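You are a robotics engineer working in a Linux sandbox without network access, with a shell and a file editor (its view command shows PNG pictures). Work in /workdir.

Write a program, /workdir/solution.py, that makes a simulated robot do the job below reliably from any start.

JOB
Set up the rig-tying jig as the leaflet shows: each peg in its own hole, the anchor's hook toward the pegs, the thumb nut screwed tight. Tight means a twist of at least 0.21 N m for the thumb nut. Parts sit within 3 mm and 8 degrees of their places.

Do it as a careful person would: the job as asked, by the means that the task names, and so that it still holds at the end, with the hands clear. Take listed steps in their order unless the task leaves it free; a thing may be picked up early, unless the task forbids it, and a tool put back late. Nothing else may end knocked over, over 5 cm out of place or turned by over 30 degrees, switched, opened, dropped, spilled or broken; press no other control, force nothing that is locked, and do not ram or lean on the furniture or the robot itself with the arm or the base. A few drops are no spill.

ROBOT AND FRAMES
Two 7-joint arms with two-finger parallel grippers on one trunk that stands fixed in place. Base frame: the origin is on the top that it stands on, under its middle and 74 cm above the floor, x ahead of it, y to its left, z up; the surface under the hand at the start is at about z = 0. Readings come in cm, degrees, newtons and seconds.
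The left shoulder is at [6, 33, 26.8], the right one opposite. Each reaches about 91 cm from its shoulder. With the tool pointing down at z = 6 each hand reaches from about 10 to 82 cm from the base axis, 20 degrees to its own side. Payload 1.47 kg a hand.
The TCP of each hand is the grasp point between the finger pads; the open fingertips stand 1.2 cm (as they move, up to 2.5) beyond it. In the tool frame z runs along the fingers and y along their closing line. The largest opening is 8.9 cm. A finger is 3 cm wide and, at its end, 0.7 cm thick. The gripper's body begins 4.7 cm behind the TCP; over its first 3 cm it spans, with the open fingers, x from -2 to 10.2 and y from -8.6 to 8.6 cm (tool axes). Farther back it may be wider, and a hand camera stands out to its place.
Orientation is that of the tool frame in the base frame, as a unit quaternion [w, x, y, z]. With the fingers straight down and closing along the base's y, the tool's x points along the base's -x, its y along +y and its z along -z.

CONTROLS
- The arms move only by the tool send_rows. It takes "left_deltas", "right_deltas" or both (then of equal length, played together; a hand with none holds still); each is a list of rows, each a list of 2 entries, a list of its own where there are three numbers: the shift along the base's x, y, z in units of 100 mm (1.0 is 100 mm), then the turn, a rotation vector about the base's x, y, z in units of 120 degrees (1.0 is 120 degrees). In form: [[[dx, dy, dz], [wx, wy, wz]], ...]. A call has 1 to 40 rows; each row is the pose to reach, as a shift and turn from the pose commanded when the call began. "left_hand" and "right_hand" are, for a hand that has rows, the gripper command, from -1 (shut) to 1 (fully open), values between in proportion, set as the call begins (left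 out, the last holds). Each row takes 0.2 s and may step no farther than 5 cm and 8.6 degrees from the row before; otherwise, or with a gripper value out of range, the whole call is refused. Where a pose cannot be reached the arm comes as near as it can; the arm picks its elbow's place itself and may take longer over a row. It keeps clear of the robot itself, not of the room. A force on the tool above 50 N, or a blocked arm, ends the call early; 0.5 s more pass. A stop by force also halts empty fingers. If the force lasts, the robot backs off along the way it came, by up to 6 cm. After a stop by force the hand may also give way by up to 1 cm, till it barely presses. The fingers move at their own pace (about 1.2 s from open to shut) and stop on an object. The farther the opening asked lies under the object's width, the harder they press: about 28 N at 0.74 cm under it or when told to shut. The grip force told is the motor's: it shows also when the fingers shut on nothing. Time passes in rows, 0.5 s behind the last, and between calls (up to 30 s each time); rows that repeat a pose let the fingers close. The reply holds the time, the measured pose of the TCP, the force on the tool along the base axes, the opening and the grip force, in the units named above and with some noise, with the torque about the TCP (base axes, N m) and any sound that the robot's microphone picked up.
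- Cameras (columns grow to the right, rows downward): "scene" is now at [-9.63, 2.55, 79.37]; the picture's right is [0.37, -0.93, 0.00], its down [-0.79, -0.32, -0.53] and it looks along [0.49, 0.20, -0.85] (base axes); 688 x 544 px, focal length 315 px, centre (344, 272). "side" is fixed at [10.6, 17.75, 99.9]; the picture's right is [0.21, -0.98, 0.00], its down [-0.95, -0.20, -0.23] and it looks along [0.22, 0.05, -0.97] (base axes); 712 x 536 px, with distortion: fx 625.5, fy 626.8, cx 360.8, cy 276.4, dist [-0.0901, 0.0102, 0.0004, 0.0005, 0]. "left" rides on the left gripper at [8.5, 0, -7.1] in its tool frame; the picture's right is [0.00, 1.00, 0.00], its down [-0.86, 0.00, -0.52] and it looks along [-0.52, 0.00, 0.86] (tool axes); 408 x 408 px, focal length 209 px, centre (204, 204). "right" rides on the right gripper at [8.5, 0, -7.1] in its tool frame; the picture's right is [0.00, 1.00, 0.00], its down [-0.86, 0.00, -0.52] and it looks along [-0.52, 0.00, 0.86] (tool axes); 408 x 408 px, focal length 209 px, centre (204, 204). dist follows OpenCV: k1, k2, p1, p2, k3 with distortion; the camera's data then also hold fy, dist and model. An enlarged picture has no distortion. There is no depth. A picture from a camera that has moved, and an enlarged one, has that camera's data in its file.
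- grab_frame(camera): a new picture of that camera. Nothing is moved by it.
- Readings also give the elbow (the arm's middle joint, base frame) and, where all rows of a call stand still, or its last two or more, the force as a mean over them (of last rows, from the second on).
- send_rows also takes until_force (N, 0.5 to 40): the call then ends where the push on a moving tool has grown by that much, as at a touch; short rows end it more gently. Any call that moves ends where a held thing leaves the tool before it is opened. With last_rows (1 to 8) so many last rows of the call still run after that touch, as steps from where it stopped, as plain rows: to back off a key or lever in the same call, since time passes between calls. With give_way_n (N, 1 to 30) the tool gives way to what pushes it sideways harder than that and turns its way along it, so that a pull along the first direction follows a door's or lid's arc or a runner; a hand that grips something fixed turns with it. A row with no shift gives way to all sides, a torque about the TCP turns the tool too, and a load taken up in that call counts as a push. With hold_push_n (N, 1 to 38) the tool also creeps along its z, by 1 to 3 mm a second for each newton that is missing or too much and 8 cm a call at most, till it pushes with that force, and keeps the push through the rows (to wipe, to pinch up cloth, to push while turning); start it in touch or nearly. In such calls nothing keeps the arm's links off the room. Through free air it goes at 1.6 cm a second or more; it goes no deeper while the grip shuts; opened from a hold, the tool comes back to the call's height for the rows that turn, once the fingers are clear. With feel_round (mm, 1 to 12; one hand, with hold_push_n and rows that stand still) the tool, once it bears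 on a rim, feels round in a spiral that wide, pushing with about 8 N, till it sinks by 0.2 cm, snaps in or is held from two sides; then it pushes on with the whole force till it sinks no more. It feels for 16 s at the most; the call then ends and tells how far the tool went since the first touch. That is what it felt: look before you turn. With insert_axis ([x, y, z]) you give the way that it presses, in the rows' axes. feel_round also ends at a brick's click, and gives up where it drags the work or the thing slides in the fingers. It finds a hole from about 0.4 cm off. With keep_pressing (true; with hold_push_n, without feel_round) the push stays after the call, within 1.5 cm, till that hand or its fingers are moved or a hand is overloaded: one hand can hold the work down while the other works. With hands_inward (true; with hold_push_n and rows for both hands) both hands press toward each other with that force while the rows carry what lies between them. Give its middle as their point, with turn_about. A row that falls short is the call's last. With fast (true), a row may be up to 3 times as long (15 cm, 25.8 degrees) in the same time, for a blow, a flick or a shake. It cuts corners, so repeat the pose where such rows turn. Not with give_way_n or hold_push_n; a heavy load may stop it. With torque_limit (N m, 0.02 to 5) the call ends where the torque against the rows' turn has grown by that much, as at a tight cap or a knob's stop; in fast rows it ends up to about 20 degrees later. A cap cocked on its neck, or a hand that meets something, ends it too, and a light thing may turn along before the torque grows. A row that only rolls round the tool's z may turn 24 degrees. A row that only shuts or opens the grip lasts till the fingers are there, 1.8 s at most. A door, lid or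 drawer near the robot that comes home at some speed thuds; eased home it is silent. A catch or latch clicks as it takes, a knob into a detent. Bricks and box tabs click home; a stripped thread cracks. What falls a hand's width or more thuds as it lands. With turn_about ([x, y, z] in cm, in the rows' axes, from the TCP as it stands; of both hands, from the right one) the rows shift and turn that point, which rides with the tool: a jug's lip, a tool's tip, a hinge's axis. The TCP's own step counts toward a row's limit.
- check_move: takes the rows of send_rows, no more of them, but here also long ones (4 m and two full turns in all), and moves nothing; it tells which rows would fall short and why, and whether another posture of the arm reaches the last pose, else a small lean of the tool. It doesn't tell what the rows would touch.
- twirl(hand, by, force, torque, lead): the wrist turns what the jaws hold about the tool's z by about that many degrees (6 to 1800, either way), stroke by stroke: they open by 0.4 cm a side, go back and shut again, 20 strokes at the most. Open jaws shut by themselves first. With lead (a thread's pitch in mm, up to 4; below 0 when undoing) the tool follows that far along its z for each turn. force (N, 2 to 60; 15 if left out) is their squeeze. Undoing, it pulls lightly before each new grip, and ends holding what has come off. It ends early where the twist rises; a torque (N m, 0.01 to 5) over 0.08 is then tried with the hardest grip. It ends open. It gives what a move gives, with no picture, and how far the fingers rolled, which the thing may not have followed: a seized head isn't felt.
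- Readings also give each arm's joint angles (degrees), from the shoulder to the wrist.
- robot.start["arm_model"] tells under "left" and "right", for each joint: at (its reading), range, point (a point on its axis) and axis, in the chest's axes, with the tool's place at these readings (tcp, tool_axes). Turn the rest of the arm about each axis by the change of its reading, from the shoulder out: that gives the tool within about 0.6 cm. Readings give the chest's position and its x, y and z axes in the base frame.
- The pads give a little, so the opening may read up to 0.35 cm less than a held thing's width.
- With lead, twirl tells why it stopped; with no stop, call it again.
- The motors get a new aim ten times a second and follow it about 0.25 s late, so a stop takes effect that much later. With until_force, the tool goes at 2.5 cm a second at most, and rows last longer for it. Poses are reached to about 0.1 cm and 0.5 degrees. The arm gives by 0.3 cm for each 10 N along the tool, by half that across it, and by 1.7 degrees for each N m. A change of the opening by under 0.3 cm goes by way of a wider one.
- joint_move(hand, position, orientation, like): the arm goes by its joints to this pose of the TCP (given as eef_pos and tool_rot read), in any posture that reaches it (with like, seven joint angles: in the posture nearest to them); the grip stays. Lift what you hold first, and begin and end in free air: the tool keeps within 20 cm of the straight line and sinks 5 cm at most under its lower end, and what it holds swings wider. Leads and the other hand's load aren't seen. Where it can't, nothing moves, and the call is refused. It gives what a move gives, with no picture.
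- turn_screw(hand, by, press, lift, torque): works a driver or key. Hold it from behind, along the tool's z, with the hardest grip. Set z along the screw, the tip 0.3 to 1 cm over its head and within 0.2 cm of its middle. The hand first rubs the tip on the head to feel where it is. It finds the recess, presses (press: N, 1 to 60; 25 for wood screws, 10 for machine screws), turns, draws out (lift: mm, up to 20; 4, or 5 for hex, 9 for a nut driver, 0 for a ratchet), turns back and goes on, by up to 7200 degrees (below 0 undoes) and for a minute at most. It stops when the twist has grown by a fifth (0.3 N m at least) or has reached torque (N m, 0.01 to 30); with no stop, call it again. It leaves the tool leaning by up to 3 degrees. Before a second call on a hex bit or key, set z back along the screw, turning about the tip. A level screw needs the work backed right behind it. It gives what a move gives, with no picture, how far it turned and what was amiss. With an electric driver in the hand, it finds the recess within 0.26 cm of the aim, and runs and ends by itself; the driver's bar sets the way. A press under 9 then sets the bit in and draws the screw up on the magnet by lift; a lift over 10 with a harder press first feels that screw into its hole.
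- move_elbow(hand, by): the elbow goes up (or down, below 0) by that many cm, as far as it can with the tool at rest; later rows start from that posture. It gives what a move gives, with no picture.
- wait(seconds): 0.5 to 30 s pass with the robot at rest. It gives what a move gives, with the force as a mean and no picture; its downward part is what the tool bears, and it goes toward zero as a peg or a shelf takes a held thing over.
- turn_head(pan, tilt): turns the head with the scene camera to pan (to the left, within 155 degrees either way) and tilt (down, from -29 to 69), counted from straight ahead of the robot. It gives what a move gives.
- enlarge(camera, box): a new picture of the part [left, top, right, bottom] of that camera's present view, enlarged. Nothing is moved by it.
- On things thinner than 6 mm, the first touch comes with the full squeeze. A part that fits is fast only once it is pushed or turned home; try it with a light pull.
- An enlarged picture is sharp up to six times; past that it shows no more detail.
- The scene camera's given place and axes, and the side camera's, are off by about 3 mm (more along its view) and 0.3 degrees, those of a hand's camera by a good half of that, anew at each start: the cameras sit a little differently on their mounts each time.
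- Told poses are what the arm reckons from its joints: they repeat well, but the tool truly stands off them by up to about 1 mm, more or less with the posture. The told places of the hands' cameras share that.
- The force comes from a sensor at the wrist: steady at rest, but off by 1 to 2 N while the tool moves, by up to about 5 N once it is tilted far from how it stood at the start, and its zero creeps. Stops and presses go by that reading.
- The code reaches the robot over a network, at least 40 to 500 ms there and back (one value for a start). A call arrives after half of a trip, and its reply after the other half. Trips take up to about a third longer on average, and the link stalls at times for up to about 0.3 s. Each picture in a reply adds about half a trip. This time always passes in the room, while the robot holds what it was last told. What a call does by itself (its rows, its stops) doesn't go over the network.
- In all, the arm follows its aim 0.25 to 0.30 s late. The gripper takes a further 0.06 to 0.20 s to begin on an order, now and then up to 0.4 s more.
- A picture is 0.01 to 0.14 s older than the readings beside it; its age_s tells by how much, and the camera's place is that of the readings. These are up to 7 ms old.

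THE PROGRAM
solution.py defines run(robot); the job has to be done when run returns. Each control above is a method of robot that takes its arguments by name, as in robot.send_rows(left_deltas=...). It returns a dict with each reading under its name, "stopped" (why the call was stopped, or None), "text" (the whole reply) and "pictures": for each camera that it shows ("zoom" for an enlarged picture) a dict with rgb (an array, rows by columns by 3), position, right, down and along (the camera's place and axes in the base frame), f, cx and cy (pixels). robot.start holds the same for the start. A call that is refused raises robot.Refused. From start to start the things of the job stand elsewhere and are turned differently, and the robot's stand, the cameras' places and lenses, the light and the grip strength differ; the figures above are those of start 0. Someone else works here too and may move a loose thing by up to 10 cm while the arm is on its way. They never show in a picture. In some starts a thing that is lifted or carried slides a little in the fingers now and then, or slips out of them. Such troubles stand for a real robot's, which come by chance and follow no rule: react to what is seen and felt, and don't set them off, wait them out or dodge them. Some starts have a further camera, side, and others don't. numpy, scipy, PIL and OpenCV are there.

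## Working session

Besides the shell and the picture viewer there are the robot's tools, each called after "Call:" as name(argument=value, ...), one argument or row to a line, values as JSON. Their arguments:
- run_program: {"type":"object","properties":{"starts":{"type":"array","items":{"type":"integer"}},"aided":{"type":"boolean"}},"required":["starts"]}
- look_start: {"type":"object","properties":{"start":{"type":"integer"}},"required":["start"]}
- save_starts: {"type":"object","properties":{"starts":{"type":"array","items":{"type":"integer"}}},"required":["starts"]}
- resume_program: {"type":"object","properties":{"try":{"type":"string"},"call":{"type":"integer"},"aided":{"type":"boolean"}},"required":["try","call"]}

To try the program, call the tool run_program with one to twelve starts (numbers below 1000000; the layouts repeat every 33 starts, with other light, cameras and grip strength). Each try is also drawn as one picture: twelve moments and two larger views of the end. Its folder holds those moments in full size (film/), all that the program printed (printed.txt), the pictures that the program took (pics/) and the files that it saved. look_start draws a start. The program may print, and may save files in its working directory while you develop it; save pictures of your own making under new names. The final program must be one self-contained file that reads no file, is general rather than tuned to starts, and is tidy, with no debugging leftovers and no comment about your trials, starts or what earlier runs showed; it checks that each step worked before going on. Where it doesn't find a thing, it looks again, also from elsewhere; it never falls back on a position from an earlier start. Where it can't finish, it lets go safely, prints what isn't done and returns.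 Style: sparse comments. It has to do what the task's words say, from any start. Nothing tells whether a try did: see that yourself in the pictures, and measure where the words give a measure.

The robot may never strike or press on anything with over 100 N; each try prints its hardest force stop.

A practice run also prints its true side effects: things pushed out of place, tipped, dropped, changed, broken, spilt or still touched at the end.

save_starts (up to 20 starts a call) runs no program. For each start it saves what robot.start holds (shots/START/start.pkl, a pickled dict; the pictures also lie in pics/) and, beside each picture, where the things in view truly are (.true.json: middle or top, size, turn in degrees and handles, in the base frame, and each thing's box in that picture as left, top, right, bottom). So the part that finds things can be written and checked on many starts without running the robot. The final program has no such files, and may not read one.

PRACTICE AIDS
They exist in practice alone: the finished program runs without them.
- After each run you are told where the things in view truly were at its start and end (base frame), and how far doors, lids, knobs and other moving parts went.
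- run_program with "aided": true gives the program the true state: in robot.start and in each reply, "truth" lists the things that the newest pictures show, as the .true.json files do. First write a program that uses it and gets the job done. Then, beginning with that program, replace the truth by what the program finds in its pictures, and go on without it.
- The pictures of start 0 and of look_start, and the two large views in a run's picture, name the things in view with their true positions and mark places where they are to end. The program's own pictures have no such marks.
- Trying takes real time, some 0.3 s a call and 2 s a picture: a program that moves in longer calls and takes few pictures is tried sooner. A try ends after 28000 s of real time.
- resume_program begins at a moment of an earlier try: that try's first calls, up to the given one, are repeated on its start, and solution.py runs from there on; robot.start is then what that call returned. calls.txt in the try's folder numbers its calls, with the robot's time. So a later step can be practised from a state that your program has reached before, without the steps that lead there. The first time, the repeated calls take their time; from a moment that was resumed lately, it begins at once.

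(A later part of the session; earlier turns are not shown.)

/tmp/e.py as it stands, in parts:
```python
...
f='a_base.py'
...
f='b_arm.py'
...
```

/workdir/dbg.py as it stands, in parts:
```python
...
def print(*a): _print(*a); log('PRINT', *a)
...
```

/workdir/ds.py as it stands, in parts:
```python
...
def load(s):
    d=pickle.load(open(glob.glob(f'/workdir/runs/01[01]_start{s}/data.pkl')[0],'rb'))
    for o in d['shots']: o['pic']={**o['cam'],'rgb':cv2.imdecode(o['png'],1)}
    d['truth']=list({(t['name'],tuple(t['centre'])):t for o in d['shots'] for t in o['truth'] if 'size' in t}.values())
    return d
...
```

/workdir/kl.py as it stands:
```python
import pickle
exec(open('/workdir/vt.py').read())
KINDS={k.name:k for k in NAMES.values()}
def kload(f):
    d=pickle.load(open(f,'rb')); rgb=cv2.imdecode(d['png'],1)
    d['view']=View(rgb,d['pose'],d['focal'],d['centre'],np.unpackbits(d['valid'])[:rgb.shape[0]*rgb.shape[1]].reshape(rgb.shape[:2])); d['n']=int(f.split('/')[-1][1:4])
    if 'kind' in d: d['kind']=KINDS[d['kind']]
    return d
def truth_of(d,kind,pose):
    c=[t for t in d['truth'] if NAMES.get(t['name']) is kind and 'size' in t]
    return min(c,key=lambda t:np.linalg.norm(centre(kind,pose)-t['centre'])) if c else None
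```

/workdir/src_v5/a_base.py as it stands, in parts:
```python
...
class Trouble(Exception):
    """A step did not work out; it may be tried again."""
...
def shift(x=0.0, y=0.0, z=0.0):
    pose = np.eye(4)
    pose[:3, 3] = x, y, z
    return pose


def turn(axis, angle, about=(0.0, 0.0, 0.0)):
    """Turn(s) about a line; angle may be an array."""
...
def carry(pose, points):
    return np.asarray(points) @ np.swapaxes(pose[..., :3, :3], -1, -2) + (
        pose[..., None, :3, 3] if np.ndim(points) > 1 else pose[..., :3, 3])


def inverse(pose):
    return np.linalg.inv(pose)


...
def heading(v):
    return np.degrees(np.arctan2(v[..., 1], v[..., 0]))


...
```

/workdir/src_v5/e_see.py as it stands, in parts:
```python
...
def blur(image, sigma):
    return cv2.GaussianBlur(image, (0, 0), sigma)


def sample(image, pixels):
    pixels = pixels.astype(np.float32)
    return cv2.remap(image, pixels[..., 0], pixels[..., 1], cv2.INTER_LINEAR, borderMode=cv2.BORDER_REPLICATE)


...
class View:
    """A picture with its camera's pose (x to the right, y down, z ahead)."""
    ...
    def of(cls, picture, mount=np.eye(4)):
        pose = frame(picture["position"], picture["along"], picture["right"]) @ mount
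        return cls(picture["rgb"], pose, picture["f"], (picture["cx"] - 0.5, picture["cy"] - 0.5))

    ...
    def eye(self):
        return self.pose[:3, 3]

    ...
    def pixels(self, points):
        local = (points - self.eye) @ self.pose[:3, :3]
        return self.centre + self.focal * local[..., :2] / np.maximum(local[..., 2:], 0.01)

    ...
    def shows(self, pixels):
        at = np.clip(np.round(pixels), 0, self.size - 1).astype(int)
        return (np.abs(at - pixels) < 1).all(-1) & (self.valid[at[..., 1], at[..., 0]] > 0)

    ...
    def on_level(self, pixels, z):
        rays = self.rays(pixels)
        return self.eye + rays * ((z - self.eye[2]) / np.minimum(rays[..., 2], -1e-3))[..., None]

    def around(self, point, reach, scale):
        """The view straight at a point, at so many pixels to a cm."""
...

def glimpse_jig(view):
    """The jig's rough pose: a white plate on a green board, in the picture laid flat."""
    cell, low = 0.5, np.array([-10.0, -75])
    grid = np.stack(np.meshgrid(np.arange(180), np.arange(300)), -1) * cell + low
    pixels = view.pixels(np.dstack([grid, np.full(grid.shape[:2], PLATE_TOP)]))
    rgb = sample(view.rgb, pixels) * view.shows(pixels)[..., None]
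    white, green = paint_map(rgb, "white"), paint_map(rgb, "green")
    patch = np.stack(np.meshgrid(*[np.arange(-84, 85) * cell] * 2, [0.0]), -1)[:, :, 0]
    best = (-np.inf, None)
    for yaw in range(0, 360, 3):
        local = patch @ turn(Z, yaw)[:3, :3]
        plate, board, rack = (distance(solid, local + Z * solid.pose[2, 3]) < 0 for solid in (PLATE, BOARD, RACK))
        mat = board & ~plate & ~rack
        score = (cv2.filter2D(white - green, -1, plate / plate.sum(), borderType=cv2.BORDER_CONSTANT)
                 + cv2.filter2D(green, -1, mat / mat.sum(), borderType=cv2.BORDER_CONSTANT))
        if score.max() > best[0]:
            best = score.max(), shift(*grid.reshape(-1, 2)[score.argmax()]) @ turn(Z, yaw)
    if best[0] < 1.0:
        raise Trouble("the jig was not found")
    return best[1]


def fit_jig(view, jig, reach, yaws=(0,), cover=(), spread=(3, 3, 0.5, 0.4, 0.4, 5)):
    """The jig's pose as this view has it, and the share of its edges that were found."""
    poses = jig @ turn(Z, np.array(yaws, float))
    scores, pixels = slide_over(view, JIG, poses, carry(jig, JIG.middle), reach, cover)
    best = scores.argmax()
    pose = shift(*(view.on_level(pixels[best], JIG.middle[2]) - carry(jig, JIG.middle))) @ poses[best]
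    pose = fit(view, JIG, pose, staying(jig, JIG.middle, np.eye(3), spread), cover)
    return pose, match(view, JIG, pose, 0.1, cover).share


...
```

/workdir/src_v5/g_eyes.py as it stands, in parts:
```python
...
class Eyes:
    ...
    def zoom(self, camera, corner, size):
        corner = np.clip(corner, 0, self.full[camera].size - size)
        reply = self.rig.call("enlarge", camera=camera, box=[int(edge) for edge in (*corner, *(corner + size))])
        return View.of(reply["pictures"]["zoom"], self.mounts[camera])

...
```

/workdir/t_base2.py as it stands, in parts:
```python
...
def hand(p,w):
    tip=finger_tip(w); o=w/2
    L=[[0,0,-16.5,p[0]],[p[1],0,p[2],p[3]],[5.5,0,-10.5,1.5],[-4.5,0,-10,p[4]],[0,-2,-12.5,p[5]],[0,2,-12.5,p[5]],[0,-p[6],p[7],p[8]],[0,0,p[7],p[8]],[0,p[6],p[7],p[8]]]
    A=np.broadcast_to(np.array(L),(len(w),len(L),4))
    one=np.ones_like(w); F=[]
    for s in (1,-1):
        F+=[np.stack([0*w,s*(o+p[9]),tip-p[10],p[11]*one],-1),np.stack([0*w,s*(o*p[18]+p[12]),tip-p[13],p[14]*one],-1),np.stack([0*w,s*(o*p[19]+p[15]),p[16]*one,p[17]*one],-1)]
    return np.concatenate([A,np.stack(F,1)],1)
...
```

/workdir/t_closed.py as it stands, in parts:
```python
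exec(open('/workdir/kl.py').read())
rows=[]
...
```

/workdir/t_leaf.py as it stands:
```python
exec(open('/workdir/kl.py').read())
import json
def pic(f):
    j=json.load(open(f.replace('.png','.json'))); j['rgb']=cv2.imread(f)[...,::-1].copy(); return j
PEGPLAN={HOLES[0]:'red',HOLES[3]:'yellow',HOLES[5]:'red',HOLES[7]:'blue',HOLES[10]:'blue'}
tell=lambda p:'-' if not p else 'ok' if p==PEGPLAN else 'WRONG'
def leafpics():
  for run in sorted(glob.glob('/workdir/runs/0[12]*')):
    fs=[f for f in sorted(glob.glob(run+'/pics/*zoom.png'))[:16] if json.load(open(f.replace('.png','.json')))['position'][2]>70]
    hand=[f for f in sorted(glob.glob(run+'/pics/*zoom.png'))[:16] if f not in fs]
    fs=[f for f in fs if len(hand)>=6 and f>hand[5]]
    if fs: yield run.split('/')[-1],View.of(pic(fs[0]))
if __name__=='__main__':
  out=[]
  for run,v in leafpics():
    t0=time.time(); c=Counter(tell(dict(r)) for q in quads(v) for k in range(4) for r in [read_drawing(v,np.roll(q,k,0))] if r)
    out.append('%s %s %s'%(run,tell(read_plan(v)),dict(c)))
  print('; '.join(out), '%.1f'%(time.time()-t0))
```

Call:
run_program(
  starts=[50,49,66,69,72,74,78,84],
  aided=true,
)

```text
start 50: the program ran to its end; ended at 1531 s after 664 calls; force stops 0; side effects: none; picture: runs/023_start50/film.png
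truly, at the start (base frame, cm): red peg middle [17.4, 31.8, 2.3], turned 162.0 degrees; blue peg middle [24.1, 23.1, 1.9], turned -66.0 degrees; yellow peg middle [45.8, 7.9, 3.5], turned -100.0 degrees; blue peg middle [16.0, 4.0, 2.3], turned 166.0 degrees; red peg middle [19.5, 38.0, 2.3], turned 101.0 degrees; hook anchor middle [16.8, 12.0, 2.2], turned -1.0 degrees; line guide middle [39.9, 26.1, 3.8], turned 165.0 degrees; felt pad middle [24.7, -20.5, 2.3], turned -90.0 degrees; leader spool middle [36.9, -28.2, 2.3], turned 39.0 degrees; brake disc middle [42.2, -4.0, 2.2], turned -90.0 degrees; thumb nut middle [17.9, -8.4, 1.0], turned 163.0 degrees; green peg middle [29.7, 32.0, 3.6], turned -90.0 degrees; jig leaflet middle [62.7, 3.0, 13.3], turned -90.0 degrees; green bait towel middle [51.9, 53.0, 1.6], its own corners [[40.9, 44.5, 1.2], [62.0, 45.3, 0.3], [59.9, 63.2, 0.6], [43.4, 59.9, 3.9]], 37% lying open; yellow reel cloth middle [62.4, 33.5, 1.4], its own corners [[54.8, 42.9, 0.1], [53.9, 26.5, 0.1], [68.3, 25.3, 0.1], [69.6, 43.9, 0.1]], 37% lying open; jig kit board middle [35.2, 3.0, 1.3], turned -90.0 degrees
truly, at the end (base frame, cm): red peg middle [33.0, 15.0, 4.2], turned 170.0 degrees; blue peg middle [27.4, 0.6, 4.2], turned 42.0 degrees; yellow peg middle [33.0, 4.2, 4.2], turned -100.0 degrees; blue peg middle [27.4, 11.4, 4.2], turned 166.0 degrees; red peg middle [33.0, -3.0, 4.2], turned 174.0 degrees; hook anchor middle [30.2, 18.1, 4.1], turned -90.0 degrees; line guide middle [30.2, -6.7, 4.5], turned -90.0 degrees; felt pad middle [30.2, -11.6, 3.3], turned -92.0 degrees; leader spool middle [30.1, -11.7, 4.6], turned 55.0 degrees; brake disc middle [30.2, -11.7, 5.8], turned -115.0 degrees; thumb nut middle [30.2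, -11.6, 6.7], turned -38.0 degrees; red boot sock middle [17.7, 54.4, 0.5], its own corners (two of the hem, then the upper outer ends) [[35.7, 50.1, 0.8], [18.3, 62.8, 0.3], [-1.6, 52.8, 0.3], [2.0, 46.5, 1.2]], the middle of its top edge [20.5, 53.3, 0.6], 100% lying open; red boot sock middle [17.7, 48.1, 0.3], its own corners (two of the hem, then the upper outer ends) [[35.8, 43.8, 0.6], [18.3, 56.5, 0.1], [-1.8, 46.6, 0.2], [2.0, 40.0, 0.6]], the middle of its top edge [20.5, 47.0, 0.2], 100% lying open
Trying again: dropped on purpose.
Trying again: the anchor is not where it was.
Trying again: the anchor is not where it was.
Trying again: the anchor slipped out of the fingers.
Trying again: the anchor slipped out of the fingers.
Trying again: dropped on purpose.
Trying again: dropped on purpose.
The jig is set up.

start 49: the program ran to its end; ended at 1211 s after 601 calls; force stops 0; side effects: none; picture: runs/023_start49/film.png
truly, at the start (base frame, cm): red peg middle [13.3, 11.8, 2.3], turned -124.0 degrees; blue peg middle [10.2, 22.0, 0.7], turned 67.0 degrees; yellow peg middle [39.4, 34.7, 3.5], turned 5.0 degrees; blue peg middle [42.9, 20.0, 3.5], turned 83.0 degrees; red peg middle [14.7, 21.6, 3.5], turned -88.0 degrees; hook anchor middle [15.7, 16.8, 3.4], turned -122.0 degrees; line guide middle [24.2, 38.1, 2.6], turned -121.0 degrees; felt pad middle [19.7, -20.5, 2.3], turned -90.0 degrees; leader spool middle [42.5, -20.9, 2.3], turned -92.0 degrees; brake disc middle [37.2, -4.0, 2.2], turned -90.0 degrees; thumb nut middle [12.2, -17.6, 0.8], turned 40.0 degrees; jig leaflet middle [58.4, 1.6, 13.3], turned -91.0 degrees; green bait towel middle [46.9, 53.0, 1.6], its own corners [[35.9, 44.4, 1.2], [57.0,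 45.2, 0.3], [54.9, 63.2, 0.6], [38.4, 59.9, 3.9]], 37% lying open; yellow reel cloth middle [57.4, 33.4, 1.4], its own corners [[49.8, 42.9, 0.1], [48.9, 26.5, 0.1], [63.3, 25.3, 0.1], [64.6, 43.9, 0.1]], 37% lying open; jig kit board middle [30.2, 3.0, 1.3], turned -90.0 degrees; green peg middle [24.7, 32.0, 3.6], turned -90.0 degrees
truly, at the end (base frame, cm): red peg middle [27.9, -2.9, 4.2], turned -156.0 degrees; blue peg middle [22.3, 0.6, 4.2], turned -89.0 degrees; yellow peg middle [27.9, 4.3, 4.2], turned -49.0 degrees; blue peg middle [22.4, 11.5, 4.2], turned 98.0 degrees; red peg middle [28.0, 15.0, 4.2], turned -110.0 degrees; hook anchor middle [25.2, 18.2, 4.1], turned -90.0 degrees; line guide middle [25.1, -6.6, 4.5], turned -90.0 degrees; felt pad middle [25.1, -11.5, 3.3], turned -12.0 degrees; leader spool middle [25.1, -11.6, 4.6], turned -107.0 degrees; brake disc middle [25.1, -11.6, 5.8], turned -122.0 degrees; thumb nut middle [25.1, -11.6, 6.7], turned -85.0 degrees; red boot sock middle [12.7, 54.4, 0.5], its own corners (two of the hem, then the upper outer ends) [[30.8, 50.0, 0.8], [13.4, 62.8, 0.3], [-6.6, 52.8, 0.3], [-3.0, 46.5, 1.2]], the middle of its top edge [15.5, 53.3, 0.6], 100% lying open; red boot sock middle [12.7, 48.1, 0.3], its own corners (two of the hem, then the upper outer ends) [[30.8, 43.7, 0.6], [13.3, 56.5, 0.1], [-6.7, 46.6, 0.2], [-3.0, 40.0, 0.6]], the middle of its top edge [15.5, 46.9, 0.2], 100% lying open
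Trying again: dropped on purpose.
Trying again: the fingers did not close well on the spool.
Trying again: dropped on purpose.
Trying again: dropped on purpose.
Trying again: a part slipped out of the fingers.
Trying again: the thumb nut can't be put there as it is held.
The jig is set up.

start 66: the program ran to its end; ended at 36 s after 19 calls; force stops 0; side effects: none; picture: runs/023_start66/film.png
truly, at the start (base frame, cm): red peg middle [39.2, 32.4, 3.5], turned -93.0 degrees; blue peg middle [33.1, 59.3, 0.7], turned 13.0 degrees; yellow peg middle [45.5, 24.4, 3.5], turned -34.0 degrees; blue peg middle [47.0, 30.1, 3.5], turned 82.0 degrees; red peg middle [15.6, 50.0, 2.3], turned -99.0 degrees; hook anchor middle [20.3, 26.1, 3.4], turned 83.0 degrees; line guide middle [50.7, 23.6, 3.8], turned -15.0 degrees; felt pad middle [24.7, -0.5, 2.3], turned -90.0 degrees; leader spool middle [35.4, -2.2, 2.3], turned 28.0 degrees; brake disc middle [42.2, 16.0, 2.2], turned -90.0 degrees; thumb nut middle [49.5, 19.0, 2.0], turned 40.0 degrees; green peg middle [29.7, 52.0, 3.6], turned -90.0 degrees; jig base middle [30.2, 23.0, 4.2], turned -90.0 degrees; jig kit board middle [35.2, 23.0, 1.3], turned -90.0 degrees; jig leaflet middle [62.7, 23.0, 13.3], turned -90.0 degrees; yellow reel cloth middle [62.3, 53.5, 1.4], its own corners [[54.8, 62.9, 0.1], [53.9, 46.5, 0.1], [68.3, 45.3, 0.1], [69.6, 63.9, 0.1]], 37% lying open
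truly, at the end (base frame, cm): red peg middle [39.2, 32.4, 3.5], turned -93.0 degrees; blue peg middle [33.1, 59.3, 0.7], turned 13.0 degrees; yellow peg middle [45.5, 24.4, 3.5], turned -34.0 degrees; blue peg middle [47.0, 30.1, 3.5], turned 82.0 degrees; red peg middle [15.6, 50.0, 2.3], turned -99.0 degrees; hook anchor middle [20.3, 26.1, 3.4], turned 83.0 degrees; line guide middle [50.7, 23.6, 3.8], turned -15.0 degrees; felt pad middle [24.7, -0.5, 2.3], turned -90.0 degrees; leader spool middle [35.4, -2.2, 2.3], turned 28.0 degrees; brake disc middle [42.2, 16.0, 2.2], turned -90.0 degrees; thumb nut middle [49.5, 19.0, 2.0], turned 40.0 degrees; red boot sock middle [17.7, 74.4, 0.5], its own corners (two of the hem, then the upper outer ends) [[35.7, 70.1, 0.8], [18.3, 82.8, 0.3], [-1.7, 72.8, 0.3], [2.0, 66.5, 1.2]], the middle of its top edge [20.5, 73.3, 0.6], 100% lying open; red boot sock middle [17.7, 68.1, 0.3], its own corners (two of the hem, then the upper outer ends) [[35.8, 63.8, 0.6], [18.3, 76.5, 0.1], [-1.8, 66.6, 0.2], [2.0, 60.0, 0.6]], the middle of its top edge [20.5, 67.0, 0.2], 100% lying open; green peg middle [29.7, 52.0, 3.6], turned -90.0 degrees
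Stopped because the jig was not found. Not done: the whole jig.

start 69: the program ran to its end; ended at 952 s after 471 calls; force stops 0; side effects: none; picture: runs/023_start69/film.png
truly, at the start (base frame, cm): red peg middle [17.2, 20.4, 2.3], turned 105.0 degrees; blue peg middle [42.6, 17.3, 3.5], turned -173.0 degrees; yellow peg middle [20.7, 28.8, 3.5], turned -36.0 degrees; blue peg middle [38.7, 15.7, 3.5], turned 24.0 degrees; red peg middle [48.0, 29.9, 3.5], turned -19.0 degrees; hook anchor middle [49.7, 3.2, 3.4], turned -98.0 degrees; line guide middle [14.4, 13.9, 2.6], turned 150.0 degrees; felt pad middle [24.7, -10.5, 2.3], turned -90.0 degrees; leader spool middle [38.5, -20.6, 2.3], turned -75.0 degrees; brake disc middle [42.2, 6.0, 2.2], turned -90.0 degrees; thumb nut middle [39.4, -4.5, 2.0], turned -61.0 degrees; green peg middle [29.7, 42.0, 3.6], turned -90.0 degrees; jig leaflet middle [62.7, 13.0, 13.3], turned -90.0 degrees; jig base middle [30.2, 13.0, 4.2], turned -90.0 degrees; jig kit board middle [35.2, 13.0, 1.3], turned -90.0 degrees; yellow reel cloth middle [62.4, 43.4, 1.4], its own corners [[54.8, 52.9, 0.1], [53.9, 36.5, 0.1], [68.3, 35.3, 0.1], [69.6, 53.9, 0.1]], 37% lying open
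truly, at the end (base frame, cm): red peg middle [33.0, 6.9, 4.2], turned 72.0 degrees; blue peg middle [27.4, 10.6, 4.2], turned 169.0 degrees; yellow peg middle [33.0, 14.2, 4.2], turned -49.0 degrees; blue peg middle [27.4, 21.4, 4.2], turned 37.0 degrees; red peg middle [33.0, 25.0, 4.2], turned -112.0 degrees; hook anchor middle [30.3, 28.1, 4.1], turned -90.0 degrees; line guide middle [30.1, 3.4, 4.5], turned 90.0 degrees; felt pad middle [30.2, -1.7, 3.3], turned -44.0 degrees; leader spool middle [30.2, -1.7, 4.6], turned -18.0 degrees; brake disc middle [30.1, -1.7, 5.8], turned -96.0 degrees; thumb nut middle [30.2, -1.6, 6.7], turned -127.0 degrees; red boot sock middle [17.7, 64.4, 0.5], its own corners (two of the hem, then the upper outer ends) [[35.8, 60.0, 0.8], [18.4, 72.8, 0.3], [-1.6, 62.8, 0.3], [2.0, 56.5, 1.2]], the middle of its top edge [20.5, 63.3, 0.6], 100% lying open; red boot sock middle [17.7, 58.1, 0.3], its own corners (two of the hem, then the upper outer ends) [[35.8, 53.7, 0.6], [18.3, 66.5, 0.1], [-1.7, 56.6, 0.2], [2.0, 50.0, 0.6]], the middle of its top edge [20.5, 56.9, 0.2], 100% lying open
Trying again: dropped on purpose.
Trying again: dropped on purpose.
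Trying again: dropped on purpose.
The jig is set up.

start 72: the program ran to its end; ended at 3097 s after 1373 calls; force stops 0; side effects: none; picture: runs/023_start72/film.png
truly, at the start (base frame, cm): red peg middle [47.2, 10.3, 3.5], turned 56.0 degrees; blue peg middle [47.8, 29.8, 3.5], turned -47.0 degrees; yellow peg middle [39.2, 10.7, 3.5], turned 16.0 degrees; blue peg middle [20.8, 6.0, 3.5], turned 149.0 degrees; red peg middle [19.7, 1.1, 3.5], turned -57.0 degrees; hook anchor middle [47.2, 23.5, 3.4], turned 65.0 degrees; line guide middle [48.2, -17.1, 3.8], turned -128.0 degrees; felt pad middle [24.7, -20.5, 2.3], turned -90.0 degrees; leader spool middle [41.9, 5.4, 2.3], turned 89.0 degrees; brake disc middle [42.2, -4.0, 2.2], turned -90.0 degrees; thumb nut middle [49.4, -11.0, 2.0], turned -63.0 degrees; green peg middle [29.7, 32.0, 3.6], turned -90.0 degrees; yellow reel cloth middle [62.4, 33.4, 1.4], its own corners [[54.8, 42.9, 0.1], [53.9, 26.5, 0.1], [68.3, 25.3, 0.1], [69.6, 43.9, 0.1]], 37% lying open; jig leaflet middle [62.7, 3.0, 13.3], turned -90.0 degrees; jig kit board middle [35.2, 3.0, 1.3], turned -90.0 degrees; jig base middle [30.2, 3.0, 4.2], turned -90.0 degrees
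truly, at the end (base frame, cm): red peg middle [33.0, 15.0, 4.2], turned 114.0 degrees; blue peg middle [27.4, 11.4, 4.2], turned -95.0 degrees; yellow peg middle [33.0, 4.2, 4.2], turned 20.0 degrees; blue peg middle [41.2, -58.3, 0.7], turned 104.0 degrees; red peg middle [19.7, 1.1, 3.5], turned -57.0 degrees; hook anchor middle [30.2, 18.1, 4.1], turned -89.0 degrees; line guide middle [30.2, -6.6, 4.5], turned -90.0 degrees; felt pad middle [24.7, -20.5, 2.3], turned -90.0 degrees; leader spool middle [41.9, 5.4, 2.3], turned 89.0 degrees; brake disc middle [42.2, -4.0, 2.2], turned -90.0 degrees; thumb nut middle [49.4, -11.0, 2.0], turned -63.0 degrees; red boot sock middle [17.7, 54.4, 0.5], its own corners (two of the hem, then the upper outer ends) [[35.8, 50.0, 0.8], [18.4, 62.8, 0.3], [-1.6, 52.8, 0.3], [2.0, 46.5, 1.2]], the middle of its top edge [20.5, 53.3, 0.6], 100% lying open; red boot sock middle [17.7, 48.1, 0.3], its own corners (two of the hem, then the upper outer ends) [[35.8, 43.7, 0.6], [18.3, 56.5, 0.1], [-1.7, 46.6, 0.2], [2.0, 40.0, 0.6]], the middle of its top edge [20.5, 46.9, 0.2], 100% lying open
Trying again: dropped on purpose.
Trying again: dropped on purpose.
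Trying again: the blue peg was not found.
Trying again: the blue peg was not found.
Trying again: the blue peg was not found.
Trying again: the blue peg was not found.
Trying again: the blue peg was not found.
Trying again: the blue peg was not found.
Trying again: the blue peg was not found.
Trying again: the blue peg was not found.
Trying again: the blue peg was not found.
Trying again: the blue peg was not found.
Trying again: the blue peg was not found.
Trying again: the blue peg was not found.
Stopped because the blue peg could not be fitted. Not done: blue peg, red peg, felt pad, spool, brake disc, thumb nut.

start 74: the program ran to its end; ended at 1041 s after 537 calls; force stops 0; side effects: none; picture: runs/023_start74/film.png
truly, at the start (base frame, cm): red peg middle [15.6, 21.1, 2.3], turned 58.0 degrees; blue peg middle [32.3, 36.7, 3.5], turned -36.0 degrees; yellow peg middle [47.4, 18.5, 3.5], turned -38.0 degrees; blue peg middle [47.4, 24.8, 3.5], turned -145.0 degrees; red peg middle [45.7, 21.7, 3.5], turned -32.0 degrees; hook anchor middle [37.0, 40.7, 1.0], turned 40.0 degrees; line guide middle [41.8, 13.3, 3.8], turned -105.0 degrees; felt pad middle [24.7, -20.5, 2.3], turned -90.0 degrees; leader spool middle [30.7, -29.6, 2.3], turned -40.0 degrees; brake disc middle [42.2, -4.0, 2.2], turned -90.0 degrees; thumb nut middle [42.9, -18.9, 2.0], turned 60.0 degrees; green peg middle [29.7, 32.0, 3.6], turned -90.0 degrees; jig base middle [30.2, 3.0, 4.2], turned -90.0 degrees; jig kit board middle [35.2, 3.0, 1.3], turned -90.0 degrees; jig leaflet middle [62.7, 3.1, 13.3], turned -90.0 degrees; yellow reel cloth middle [62.4, 33.5, 1.4], its own corners [[54.8, 42.9, 0.1], [53.9, 26.5, 0.1], [68.3, 25.3, 0.1], [69.6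, 43.9, 0.1]], 37% lying open
truly, at the end (base frame, cm): red peg middle [33.0, 15.0, 4.2], turned 39.0 degrees; blue peg middle [27.3, 0.7, 4.2], turned 43.0 degrees; yellow peg middle [33.0, 4.3, 4.2], turned -26.0 degrees; blue peg middle [27.3, 11.5, 4.2], turned -133.0 degrees; red peg middle [32.9, -2.9, 4.2], turned -108.0 degrees; hook anchor middle [30.2, 18.2, 4.1], turned -90.0 degrees; line guide middle [30.2, -6.5, 4.5], turned -90.0 degrees; felt pad middle [30.2, -11.5, 3.3], turned -92.0 degrees; leader spool middle [30.1, -11.5, 4.6], turned -148.0 degrees; brake disc middle [30.1, -11.6, 5.8], turned -121.0 degrees; thumb nut middle [30.2, -11.5, 6.7], turned -29.0 degrees; red boot sock middle [17.7, 54.4, 0.5], its own corners (two of the hem, then the upper outer ends) [[35.7, 50.1, 0.8], [18.3, 62.8, 0.3], [-1.6, 52.8, 0.3], [2.0, 46.5, 1.2]], the middle of its top edge [20.5, 53.3, 0.6], 100% lying open; red boot sock middle [17.7, 48.1, 0.3], its own corners (two of the hem, then the upper outer ends) [[35.8, 43.8, 0.6], [18.3, 56.5, 0.1], [-1.8, 46.6, 0.2], [2.0, 40.0, 0.6]], the middle of its top edge [20.5, 47.0, 0.2], 100% lying open
Trying again: dropped on purpose.
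Trying again: the red peg can't be put there as it is held.
Trying again: dropped on purpose.
Trying again: the fingers did not close well on the spool.
Trying again: dropped on purpose.
The jig is set up.

start 78: the program ran to its end; ended at 2386 s after 1265 calls; force stops 0; side effects: none; picture: runs/023_start78/film.png
truly, at the start (base frame, cm): red peg middle [43.3, 28.1, 3.5], turned 98.0 degrees; blue peg middle [44.8, 4.8, 3.5], turned -67.0 degrees; yellow peg middle [39.5, 6.4, 3.5], turned 162.0 degrees; blue peg middle [40.3, 26.5, 3.5], turned -71.0 degrees; red peg middle [17.0, -4.4, 2.3], turned -113.0 degrees; hook anchor middle [22.0, 40.4, 1.0], turned 176.0 degrees; line guide middle [20.1, 25.7, 3.8], turned 128.0 degrees; felt pad middle [24.7, -20.5, 2.3], turned -90.0 degrees; leader spool middle [42.6, -24.2, 2.3], turned 135.0 degrees; brake disc middle [42.2, -4.0, 2.2], turned -90.0 degrees; thumb nut middle [47.8, 19.7, 2.0], turned -121.0 degrees; green peg middle [29.7, 32.0, 3.6], turned -90.0 degrees; jig leaflet middle [62.7, 3.0, 13.3], turned -90.0 degrees; jig base middle [30.2, 3.0, 4.2], turned -90.0 degrees; jig kit board middle [35.2, 3.0, 1.3], turned -90.0 degrees; yellow reel cloth middle [62.4, 33.5, 1.4], its own corners [[54.8, 42.9, 0.1], [53.9, 26.5, 0.1], [68.3, 25.3, 0.1], [69.6, 43.9, 0.1]], 37% lying open
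truly, at the end (base frame, cm): red peg middle [33.0, 15.0, 4.2], turned 24.0 degrees; blue peg middle [27.4, 11.4, 4.2], turned -64.0 degrees; yellow peg middle [33.0, 4.2, 4.2], turned 28.0 degrees; blue peg middle [27.4, 0.6, 4.2], turned -57.0 degrees; red peg middle [33.0, -3.0, 4.2], turned -74.0 degrees; hook anchor middle [30.2, 18.1, 4.1], turned -90.0 degrees; line guide middle [30.2, -6.6, 4.5], turned 90.0 degrees; felt pad middle [30.2, -11.6, 3.4], turned -75.0 degrees; leader spool middle [30.3, -11.5, 4.6], turned 131.0 degrees; brake disc middle [34.1, 6.1, 3.3], turned 82.0 degrees; thumb nut middle [47.8, 19.7, 2.0], turned -121.0 degrees; red boot sock middle [17.7, 54.4, 0.5], its own corners (two of the hem, then the upper outer ends) [[35.7, 50.1, 0.8], [18.3, 62.8, 0.3], [-1.6, 52.8, 0.3], [2.0, 46.5, 1.2]], the middle of its top edge [20.5, 53.3, 0.6], 100% lying open; red boot sock middle [17.7, 48.1, 0.3], its own corners (two of the hem, then the upper outer ends) [[35.8, 43.8, 0.6], [18.3, 56.5, 0.1], [-1.8, 46.6, 0.2], [2.0, 40.0, 0.6]], the middle of its top edge [20.5, 47.0, 0.2], 100% lying open
Trying again: dropped on purpose.
Trying again: dropped on purpose.
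Trying again: the brake disc was not found.
Trying again: the brake disc was not found.
Trying again: the brake disc is not where it was.
Trying again: the brake disc is not where it was.
Trying again: the brake disc was not found.
Trying again: the brake disc was not found.
Trying again: the brake disc is not where it was.
Trying again: the brake disc was not found.
Trying again: the brake disc is not where it was.
Trying again: the brake disc is not where it was.
Trying again: the brake disc was not found.
Stopped because the brake disc could not be fitted. Not done: brake disc, thumb nut.

start 84: the program ran to its end; ended at 1197 s after 521 calls; force stops 0; side effects: none; picture: runs/023_start84/film.png
truly, at the start (base frame, cm): red peg middle [41.3, 5.8, 3.5], turned 179.0 degrees; blue peg middle [42.6, 39.3, 0.7], turned -180.0 degrees; yellow peg middle [19.4, 33.8, 3.5], turned 142.0 degrees; blue peg middle [47.3, 2.9, 3.5], turned 89.0 degrees; red peg middle [50.6, 20.2, 3.5], turned 125.0 degrees; hook anchor middle [19.8, 21.7, 3.4], turned 162.0 degrees; line guide middle [22.2, 10.6, 3.8], turned 73.0 degrees; felt pad middle [24.7, -20.5, 2.3], turned -90.0 degrees; leader spool middle [37.8, -22.5, 2.3], turned -70.0 degrees; brake disc middle [42.2, -4.0, 2.2], turned -90.0 degrees; thumb nut middle [30.4, -30.5, 2.0], turned 39.0 degrees; green peg middle [29.7, 32.0, 3.6], turned -90.0 degrees; jig kit board middle [35.2, 3.0, 1.3], turned -90.0 degrees; jig leaflet middle [62.7, 3.0, 13.3], turned -90.0 degrees; jig base middle [30.2, 3.0, 4.2], turned -90.0 degrees; yellow reel cloth middle [62.4, 33.5, 1.4], its own corners [[54.8, 42.9, 0.1], [53.9, 26.5, 0.1], [68.3, 25.3, 0.1], [69.6, 43.9, 0.1]], 37% lying open
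truly, at the end (base frame, cm): red peg middle [33.0, -3.0, 4.2], turned 176.0 degrees; blue peg middle [27.4, 11.4, 4.2], turned -146.0 degrees; yellow peg middle [33.0, 4.2, 4.2], turned -142.0 degrees; blue peg middle [27.4, 0.6, 4.2], turned -48.0 degrees; red peg middle [33.0, 15.1, 4.2], turned 97.0 degrees; hook anchor middle [30.2, 18.2, 4.1], turned -90.0 degrees; line guide middle [30.1, -6.5, 4.5], turned 90.0 degrees; felt pad middle [30.1, -11.6, 3.3], turned -92.0 degrees; leader spool middle [30.2, -11.6, 4.6], turned -55.0 degrees; brake disc middle [30.2, -11.6, 5.8], turned -116.0 degrees; thumb nut middle [30.2, -11.6, 6.7], turned -85.0 degrees; red boot sock middle [17.7, 54.4, 0.5], its own corners (two of the hem, then the upper outer ends) [[35.7, 50.1, 0.8], [18.3, 62.8, 0.3], [-1.6, 52.8, 0.3], [2.0, 46.5, 1.2]], the middle of its top edge [20.5, 53.3, 0.6], 100% lying open; red boot sock middle [17.7, 48.1, 0.3], its own corners (two of the hem, then the upper outer ends) [[35.8, 43.8, 0.6], [18.3, 56.5, 0.1], [-1.8, 46.6, 0.2], [2.0, 40.0, 0.6]], the middle of its top edge [20.5, 47.0, 0.2], 100% lying open
Trying again: dropped on purpose.
Trying again: the red peg is not where it was.
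Trying again: dropped on purpose.
Trying again: the yellow peg is not where it was.
Trying again: dropped on purpose.
The jig is set up.
```

```bash
cd /workdir && ls runs/023_start66/pics/*.png; cat runs/023_start66/calls.txt | tr '\n' ';' | cut -c1-600
```

```text
runs/023_start66/pics/000_left.png
runs/023_start66/pics/000_right.png
runs/023_start66/pics/000_scene.png
runs/023_start66/pics/000_side.png
runs/023_start66/pics/013_scene.png
runs/023_start66/pics/016_scene.png
runs/023_start66/pics/020_scene.png
runs/023_start66/pics/023_scene.png
1 1.7 s send_rows;2 5.8 s joint_move;3 7.8 s send_rows;4 9.8 s joint_move;5 12.2 s joint_move;6 14.3 s joint_move;7 17.2 s joint_move;8 18.7 s turn_head;9 20.0 s wait;10 20.2 s grab_frame;11 23.6 s turn_head;12 24.9 s wait;13 25.1 s grab_frame;14 29.0 s turn_head;15 30.3 s wait;16 30.5 s grab_frame;17 34.0 s turn_head;18 35.2 s wait;19 35.4 s grab_frame;
```

View /workdir/runs/023_start66/pics/000_scene.png

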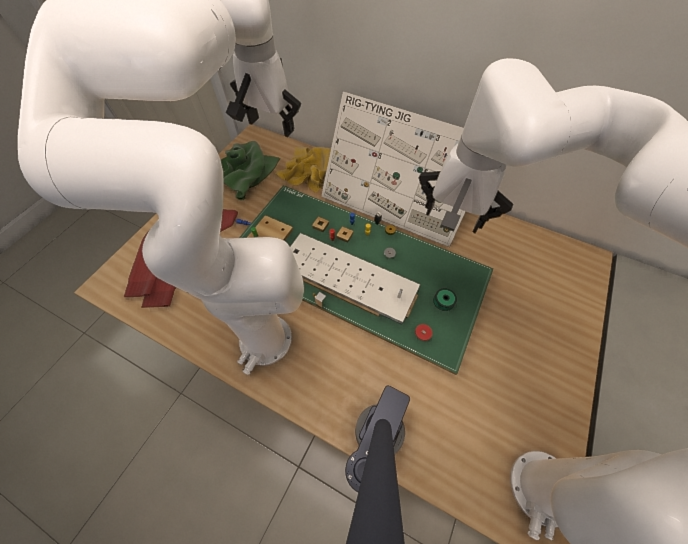

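```bash
cd /workdir && ls shots | tr '\n' ' '; cat > t_wb.py <<'EOF'
exec(open('/workdir/t_leaf.py').read().split("if __name__")[0])
def white(rgb,share=.02):
    px=cv2.resize(rgb,None,fx=.25,fy=.25,interpolation=cv2.INTER_AREA).reshape(-1,3).astype(float); px=px[px.max(1)<250]
    return np.median(px[px.min(1)>=np.quantile(px.min(1),1-share)],0)
if __name__=='__main__':
  seen=set()
  for run in sorted(glob.glob('runs/0[12]*')):
    st=run.split('start')[1]
    if st in seen or not glob.glob(run+'/pics/0[012]?_scene.png')[1:]: continue
    seen.add(st)
    sc=sorted(glob.glob(run+'/pics/*_scene.png'))[1]; Zs=sorted(glob.glob(run+'/pics/*zoom.png'))[:12]
    head=[f for f in Zs if json.load(open(f.replace('.png','.json')))['position'][2]>70]; hand=[f for f in Zs if f not in head]
    W=[white(pic(sc)['rgb'])]+[white(pic(f)['rgb'],.1) for f in head[:1]+hand[0:1]+hand[3:4]]
    print('%3s'%st,' | '.join('%3.0f r%.2f b%.2f'%(w[1],w[0]/w[1],w[2]/w[1]) for w in W))
EOF
python t_wb.py
```

```text
0 1 10 11 12 13 14 15 16 17 18 19 2 3 4 5 6 7 8 9  13 240 r1.01 b1.00 | 221 r1.02 b0.98 | 220 r1.02 b0.97 | 208 r1.01 b0.97
 17 203 r0.95 b1.06 | 147 r1.10 b0.77 | 197 r0.93 b1.04
 19 243 r1.00 b0.96 | 241 r1.01 b0.93 | 219 r1.01 b0.91 | 207 r1.02 b0.91
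  2 228 r0.97 b1.05 | 229 r0.97 b1.04 | 193 r0.98 b1.02
  5 244 r1.00 b0.99 | 190 r1.17 b0.74 | 210 r1.06 b0.94
  9 238 r1.03 b0.96 | 190 r1.18 b0.81 | 231 r1.02 b0.95
  6 234 r1.01 b0.98 | 219 r1.02 b0.94 | 227 r1.04 b0.92 | 211 r0.99 b0.94
  0 233 r1.04 b0.98 | 225 r1.04 b0.97 | 231 r1.04 b0.98 | 194 r0.99 b0.99
 11 226 r0.99 b0.99 | 223 r1.00 b0.97 | 242 r1.00 b0.97 | 235 r1.00 b0.95
  1 231 r0.99 b0.99 | 216 r1.00 b0.94
  3 218 r1.00 b0.99 | 203 r0.99 b0.98
  4 237 r0.94 b1.02 | 223 r0.94 b0.99
 10 237 r0.95 b1.01 | 224 r0.95 b0.99 | 229 r0.95 b0.99 | 225 r1.01 b0.97
 12 241 r1.02 b0.97 | 242 r1.02 b0.95 | 214 r0.99 b0.96 | 220 r1.00 b0.96
 14 233 r0.98 b1.03 | 214 r0.99 b0.99 | 202 r1.02 b0.95 | 210 r0.99 b0.95
 15 235 r1.01 b0.99 | 219 r1.01 b0.96 | 212 r0.96 b1.00 | 235 r1.00 b0.97
 16 235 r0.97 b1.00 | 224 r0.98 b0.96 | 200 r0.98 b0.95 | 175 r0.99 b0.95
 18 221 r1.05 b0.94 | 215 r1.04 b0.92 | 227 r1.06 b0.93 | 224 r1.02 b0.93
  7 238 r1.00 b1.00 | 229 r1.00 b1.02 | 240 r1.02 b0.92 | 191 r1.02 b0.93
  8 236 r1.02 b0.98 | 234 r1.03 b0.94 | 210 r1.01 b0.94 | 216 r1.01 b0.96
 35 234 r0.97 b1.02 | 215 r0.99 b0.96 | 214 r1.00 b0.96 | 215 r0.98 b0.97
 42 228 r1.00 b1.00 | 216 r1.01 b0.96 | 214 r1.03 b0.94 | 196 r1.06 b0.92
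 47 236 r1.00 b1.02 | 236 r1.00 b1.00 | 238 r0.95 b1.01 | 214 r1.00 b1.00
 49 229 r1.03 b0.99 | 214 r1.03 b0.96 | 211 r0.96 b1.02 | 239 r0.97 b1.00
 50 241 r0.96 b1.00 | 234 r0.97 b0.96 | 239 r1.00 b0.94 | 219 r0.97 b0.94
 66 211 r1.07 b0.95
 69 236 r0.98 b0.99 | 234 r0.99 b0.97 | 232 r1.03 b0.97 | 223 r1.08 b0.94
 72 241 r1.00 b1.00 | 239 r1.01 b0.97 | 237 r1.03 b0.94 | 208 r1.00 b0.96
 74 240 r0.98 b1.00 | 234 r0.98 b0.96 | 241 r1.01 b0.94 | 206 r0.99 b0.93
 78 240 r1.00 b1.01 | 240 r1.00 b1.00 | 212 r1.09 b0.96 | 221 r1.00 b0.99
 84 234 r1.02 b0.98 | 221 r1.04 b0.92 | 221 r1.02 b0.93 | 196 r1.03 b0.92
```

```bash
cd /workdir && cat > /tmp/t.py <<'EOF'
exec(open('/workdir/t_wb.py').read().split("if __name__")[0])
src=open('/workdir/src/e_see.py').read(); fn=src[src.index('def glimpse_jig'):src.index('def fit_jig')]
exec(fn.replace('''    if best[0] < 1.0:
        raise Trouble("the jig was not found")
    return best[1]''','    return best'))
for f in sorted(glob.glob('runs/023_start66/pics/0[12]?_scene.png'))[:2]:
    v=View.of(pic(f)); b=glimpse_jig(v); print(b[0],b[1][:3,3],heading(b[1][:3,0]))
    J=shift(30.2,23,0)@turn(Z,-90)
    for nm,p in (('plate',[(0,4.5,3.2),(12,-4.5,3.2),(-10,-4.5,3.2)]),('mat',[(15,15,1.2),(28,0,1.2),(0,9,1.2)])):
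        c=sample(v.rgb,v.pixels(carry(J,p))[None]); print(nm,c[0].tolist(),cv2.cvtColor(c.astype('f4')/255,cv2.COLOR_RGB2HSV)[0].round(2).tolist())
EOF
python /tmp/t.py
```

```text
Traceback (most recent call last):
  File "/tmp/t.py", line 1, in <module>
    exec(open('/workdir/t_wb.py').read().split("if __name__")[0])
    ~~~~^^^^^^^^^^^^^^^^^^^^^^^^^^^^^^^^^^^^^^^^^^^^^^^^^^^^^^^^^
  File "<string>", line 1
    exec(open('/workdir/t_leaf.py').read().split("
                                                 ^
SyntaxError: unterminated string literal (detected at line 1)
```

View /workdir/runs/023_start66/pics/013_scene.png

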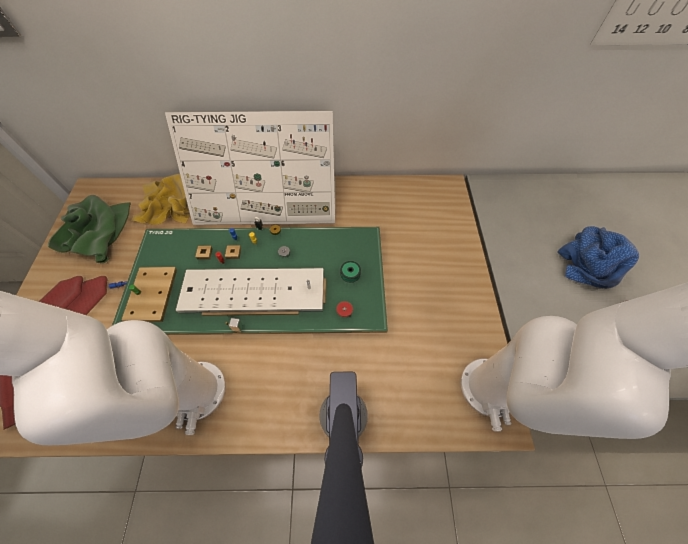

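```bash
cd /workdir && cat > pc.py <<'EOF'
exec(open('/workdir/kl.py').read())
import json
def pic(f):
    j=json.load(open(f.replace('.png','.json'))); j['rgb']=cv2.imread(f)[...,::-1].copy(); return j
EOF
cat > /tmp/t.py <<'EOF'
exec(open('/workdir/pc.py').read())
src=open('/workdir/src/e_see.py').read(); fn=src[src.index('def glimpse_jig'):src.index('def fit_jig')]
exec(fn.replace('''    if best[0] < 1.0:
        raise Trouble("the jig was not found")
    return best[1]''','    return best'))
seen=set()
for run in sorted(glob.glob('runs/02*')):
    st=int(run.split('start')[1])
    if st in seen: continue
    seen.add(st)
    f=sorted(glob.glob(run+'/pics/*_scene.png'))[1]
    v=View.of(pic(f)); b=glimpse_jig(v); J=b[1]
    out='%2d %.2f %s %.0f'%(st,b[0],J[:2,3],heading(J[:3,0]))
    for nm,p in (('plate',[(0,4.5,3.2),(12,-4.5,3.2),(-10,-4.5,3.2)]),('mat',[(15,15,1.2),(28,0,1.2),(0,9,1.2),(20,10,1.2),(10,-9,1.2)])):
        c=np.median(sample(blur(v.rgb,1),v.pixels(carry(J,p))[None]),1,keepdims=True); out+=' %s %s %s'%(nm,c[0,0].round(),cv2.cvtColor(c.astype('f4')/255,cv2.COLOR_RGB2HSV)[0,0])
    print(out)
EOF
python /tmp/t.py
```

```text
 1 1.19 [29.5  3. ] -90 plate [216. 217. 205.] [65.    0.06  0.85] mat [ 67. 102.  79.] [140.57   0.34   0.4 ]
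10 1.38 [29.  3.] -90 plate [212. 223. 223.] [180.     0.05   0.87] mat [ 63. 101.  83.] [151.58   0.38   0.4 ]
13 1.05 [29.5  3. ] -90 plate [252. 249. 241.] [43.64  0.04  0.99] mat [ 82. 120.  95.] [140.53   0.32   0.47]
15 1.12 [30.  7.] -90 plate [224. 221. 211.] [46.15  0.06  0.88] mat [ 69. 103.  82.] [142.94   0.33   0.4 ]
17 1.42 [30.5  2.5] -90 plate [180. 189. 192.] [195.     0.06   0.75] mat [53. 85. 72.] [155.62   0.38   0.33]
 3 1.23 [30.  12.5] -90 plate [199. 201. 196.] [84.    0.02  0.79] mat [59. 90. 73.] [147.1    0.34   0.35]
35 1.21 [30. 23.] -90 plate [213. 216. 208.] [82.5   0.04  0.85] mat [61. 94. 75.] [145.45   0.35   0.37]
 4 1.41 [29.5 13. ] -90 plate [212. 224. 221.] [165.     0.05   0.88] mat [ 63. 102.  84.] [152.31   0.38   0.4 ]
42 1.13 [30.5  2.5] -90 plate [221. 218. 208.] [46.15  0.06  0.87] mat [66. 98. 78.] [142.5    0.33   0.38]
47 1.15 [30.5 22.5] -90 plate [233. 230. 231.] [340.     0.01   0.91] mat [ 73. 110.  91.] [149.19   0.34   0.43]
49 1.10 [24.5  3. ] -90 plate [217. 211. 203.] [34.29  0.06  0.85] mat [ 68. 100.  80.] [142.5    0.32   0.39]
 7 1.00 [15. 56.] -108 plate [184. 175. 162.] [35.45  0.12  0.72] mat [204. 172. 140.] [30.    0.31  0.8 ]
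 0 1.04 [29.5 22.5] -90 plate [233. 224. 217.] [26.25  0.07  0.91] mat [ 75. 106.  86.] [141.29   0.29   0.42]
12 1.09 [30.5  3. ] -90 plate [246. 241. 231.] [40.    0.06  0.96] mat [ 80. 118.  92.] [138.95   0.32   0.46]
18 1.01 [30.  3.] -90 plate [223. 214. 197.] [39.23  0.12  0.87] mat [ 76. 107.  77.] [121.94   0.29   0.42]
 5 1.10 [30.5  2.5] -90 plate [255. 255. 248.] [60.    0.03  1.  ] mat [ 82. 122.  97.] [142.5    0.33   0.48]
 6 1.09 [30.  3.] -90 plate [222. 218. 205.] [45.88  0.08  0.87] mat [ 70. 102.  78.] [135.     0.31   0.4 ]
 8 1.04 [30.  3.] -90 plate [241. 233. 220.] [37.14  0.09  0.95] mat [ 77. 112.  86.] [135.43   0.31   0.44]
11 1.18 [29.  3.] -90 plate [225. 225. 217.] [60.    0.04  0.88] mat [ 72. 108.  87.] [145.     0.33   0.42]
14 1.20 [30. 23.] -90 plate [217. 218. 212.] [70.    0.03  0.85] mat [64. 99. 79.] [145.71   0.35   0.39]
16 1.24 [25.5  2.5] -90 plate [223. 224. 215.] [66.67  0.04  0.88] mat [ 69. 106.  85.] [145.95   0.35   0.42]
19 1.08 [30.   2.5] -90 plate [249. 246. 229.] [51.    0.08  0.98] mat [ 81. 120.  90.] [133.85   0.32   0.47]
 2 1.27 [29.5 23. ] -90 plate [227. 233. 239.] [210.     0.05   0.94] mat [ 71. 110.  96.] [158.46   0.35   0.43]
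50 1.30 [30.  3.] -90 plate [227. 234. 225.] [106.67   0.04   0.92] mat [ 72. 112.  89.] [145.5    0.36   0.44]
 9 1.03 [30.   2.5] -90 plate [248. 239. 224.] [37.5   0.1   0.97] mat [ 79. 114.  88.] [135.43   0.31   0.45]
66 1.00 [ 9.  56.5] 60 plate [211. 197. 185.] [27.69  0.12  0.83] mat [175. 159. 156.] [9.47 0.11 0.69]
69 1.21 [30.  12.5] -90 plate [230. 233. 224.] [80.    0.04  0.91] mat [ 70. 107.  86.] [145.95   0.35   0.42]
72 1.15 [30.   2.5] -90 plate [240. 239. 230.] [54.    0.04  0.94] mat [ 75. 114.  90.] [143.08   0.34   0.45]
74 1.27 [30.   2.5] -90 plate [232. 237. 228.] [93.33  0.04  0.93] mat [ 69. 106.  84.] [144.32   0.35   0.42]
78 1.20 [30.   3.5] -90 plate [239. 239. 238.] [60.    0.    0.94] mat [ 76. 115.  96.] [150.77   0.34   0.45]
84 1.05 [30.   3.5] -90 plate [227. 220. 201.] [43.85  0.11  0.89] mat [ 71. 104.  78.] [132.73   0.32   0.41]
```

```bash
cd /workdir && cat > /tmp/t.py <<'EOF'
exec(open('/workdir/pc.py').read())
v=View.of(pic('runs/023_start66/pics/013_scene.png')); J=shift(30.2,23,0)@turn(Z,-90)
print(carry(inverse(J),v.on_level(np.array([[465,176],[530,451],[78,178],[20,285],[100,456.]]),0.)))
fs=sorted(glob.glob('runs/023_start78/k*_spot.pkl')); ims=[]
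for f in fs[3:]:
    d=kload(f); p=np.array([34.1,6.1,3.3]); w=d['view']
    if w.shows(w.pixels(p)) and len(ims)<6 and (w.eye[2]<70 or not ims): ims.append(w.around(p,5,24).rgb); print(f,w.eye)
cv2.imwrite('v/a.png',np.hstack(ims)[...,::-1])
EOF
python /tmp/t.py; grep -A400 "CHAOS drop brake" runs/023_start78/log.txt | grep "brake disc at" | sed 's/ \+/ /g' | cut -c1-150 | head -8
```

```text
[[ 62.62  41.81   0.  ]
 [ 61.83 -37.16   0.  ]
 [-63.    41.     0.  ]
 [-63.02   1.89   0.  ]
 [-27.33 -38.     0.  ]]
runs/023_start78/k087_spot.pkl [44.41  3.17 25.73]
runs/023_start78/k090_spot.pkl [ 35.14 -18.24  25.63]
runs/023_start78/k104_spot.pkl [44.36  3.19 25.65]
runs/023_start78/k107_spot.pkl [ 35.21 -18.3   25.65]
runs/023_start78/k121_spot.pkl [44.34  3.15 25.63]
runs/023_start78/k124_spot.pkl [ 35.21 -18.25  25.64]
 324 571 PRINT CHAOS drop brake disc at [34. 6. 11.] tilt 46
 589 1073 brake disc at [ 18.7 -24.4 0.84] tilt 28 yaw -0 ERR [-15.4 -30.5 -2.46] (tilt 0 yaw 82.0) sc 5.5 e 0.89 p 0.88
 593 1082 refresh brake disc at [ 17.79 -23.4 0.8 ] tilt 26 yaw -8 ERR [-16.31 -29.5 -2.5 ] (tilt 0 yaw 82.0) sc -7.4 e 0.11 p 0.00 #129
 658 1203 brake disc at [54.83 16.1 0.7 ] tilt 22 yaw 7 ERR [20.73 10. -2.6 ] (tilt 0 yaw 82.0) sc 3.1 e 0.61 p 0.61
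 662 1210 refresh brake disc at [54.37 17.05 0.8 ] tilt 26 yaw 3 ERR [20.27 10.95 -2.5 ] (tilt 0 yaw 82.0) sc -2.8 e 0.28 p 0.16 #143
 920 1700 brake disc at [54.89 16.02 0.44] tilt 12 yaw 1 ERR [20.79 9.92 -2.86] (tilt 0 yaw 82.0) sc 3.3 e 0.59 p 0.60
 924 1708 refresh brake disc at [54.64 16.87 0.77] tilt 25 yaw 4 ERR [20.54 10.77 -2.53] (tilt 0 yaw 82.0) sc -2.6 e 0.29 p 0.23 #191
1086 2027 brake disc at [54.87 16.03 0.42] tilt 12 yaw 0 ERR [20.77 9.93 -2.88] (tilt 0 yaw 82.0) sc 3.1 e 0.57 p 0.60
```

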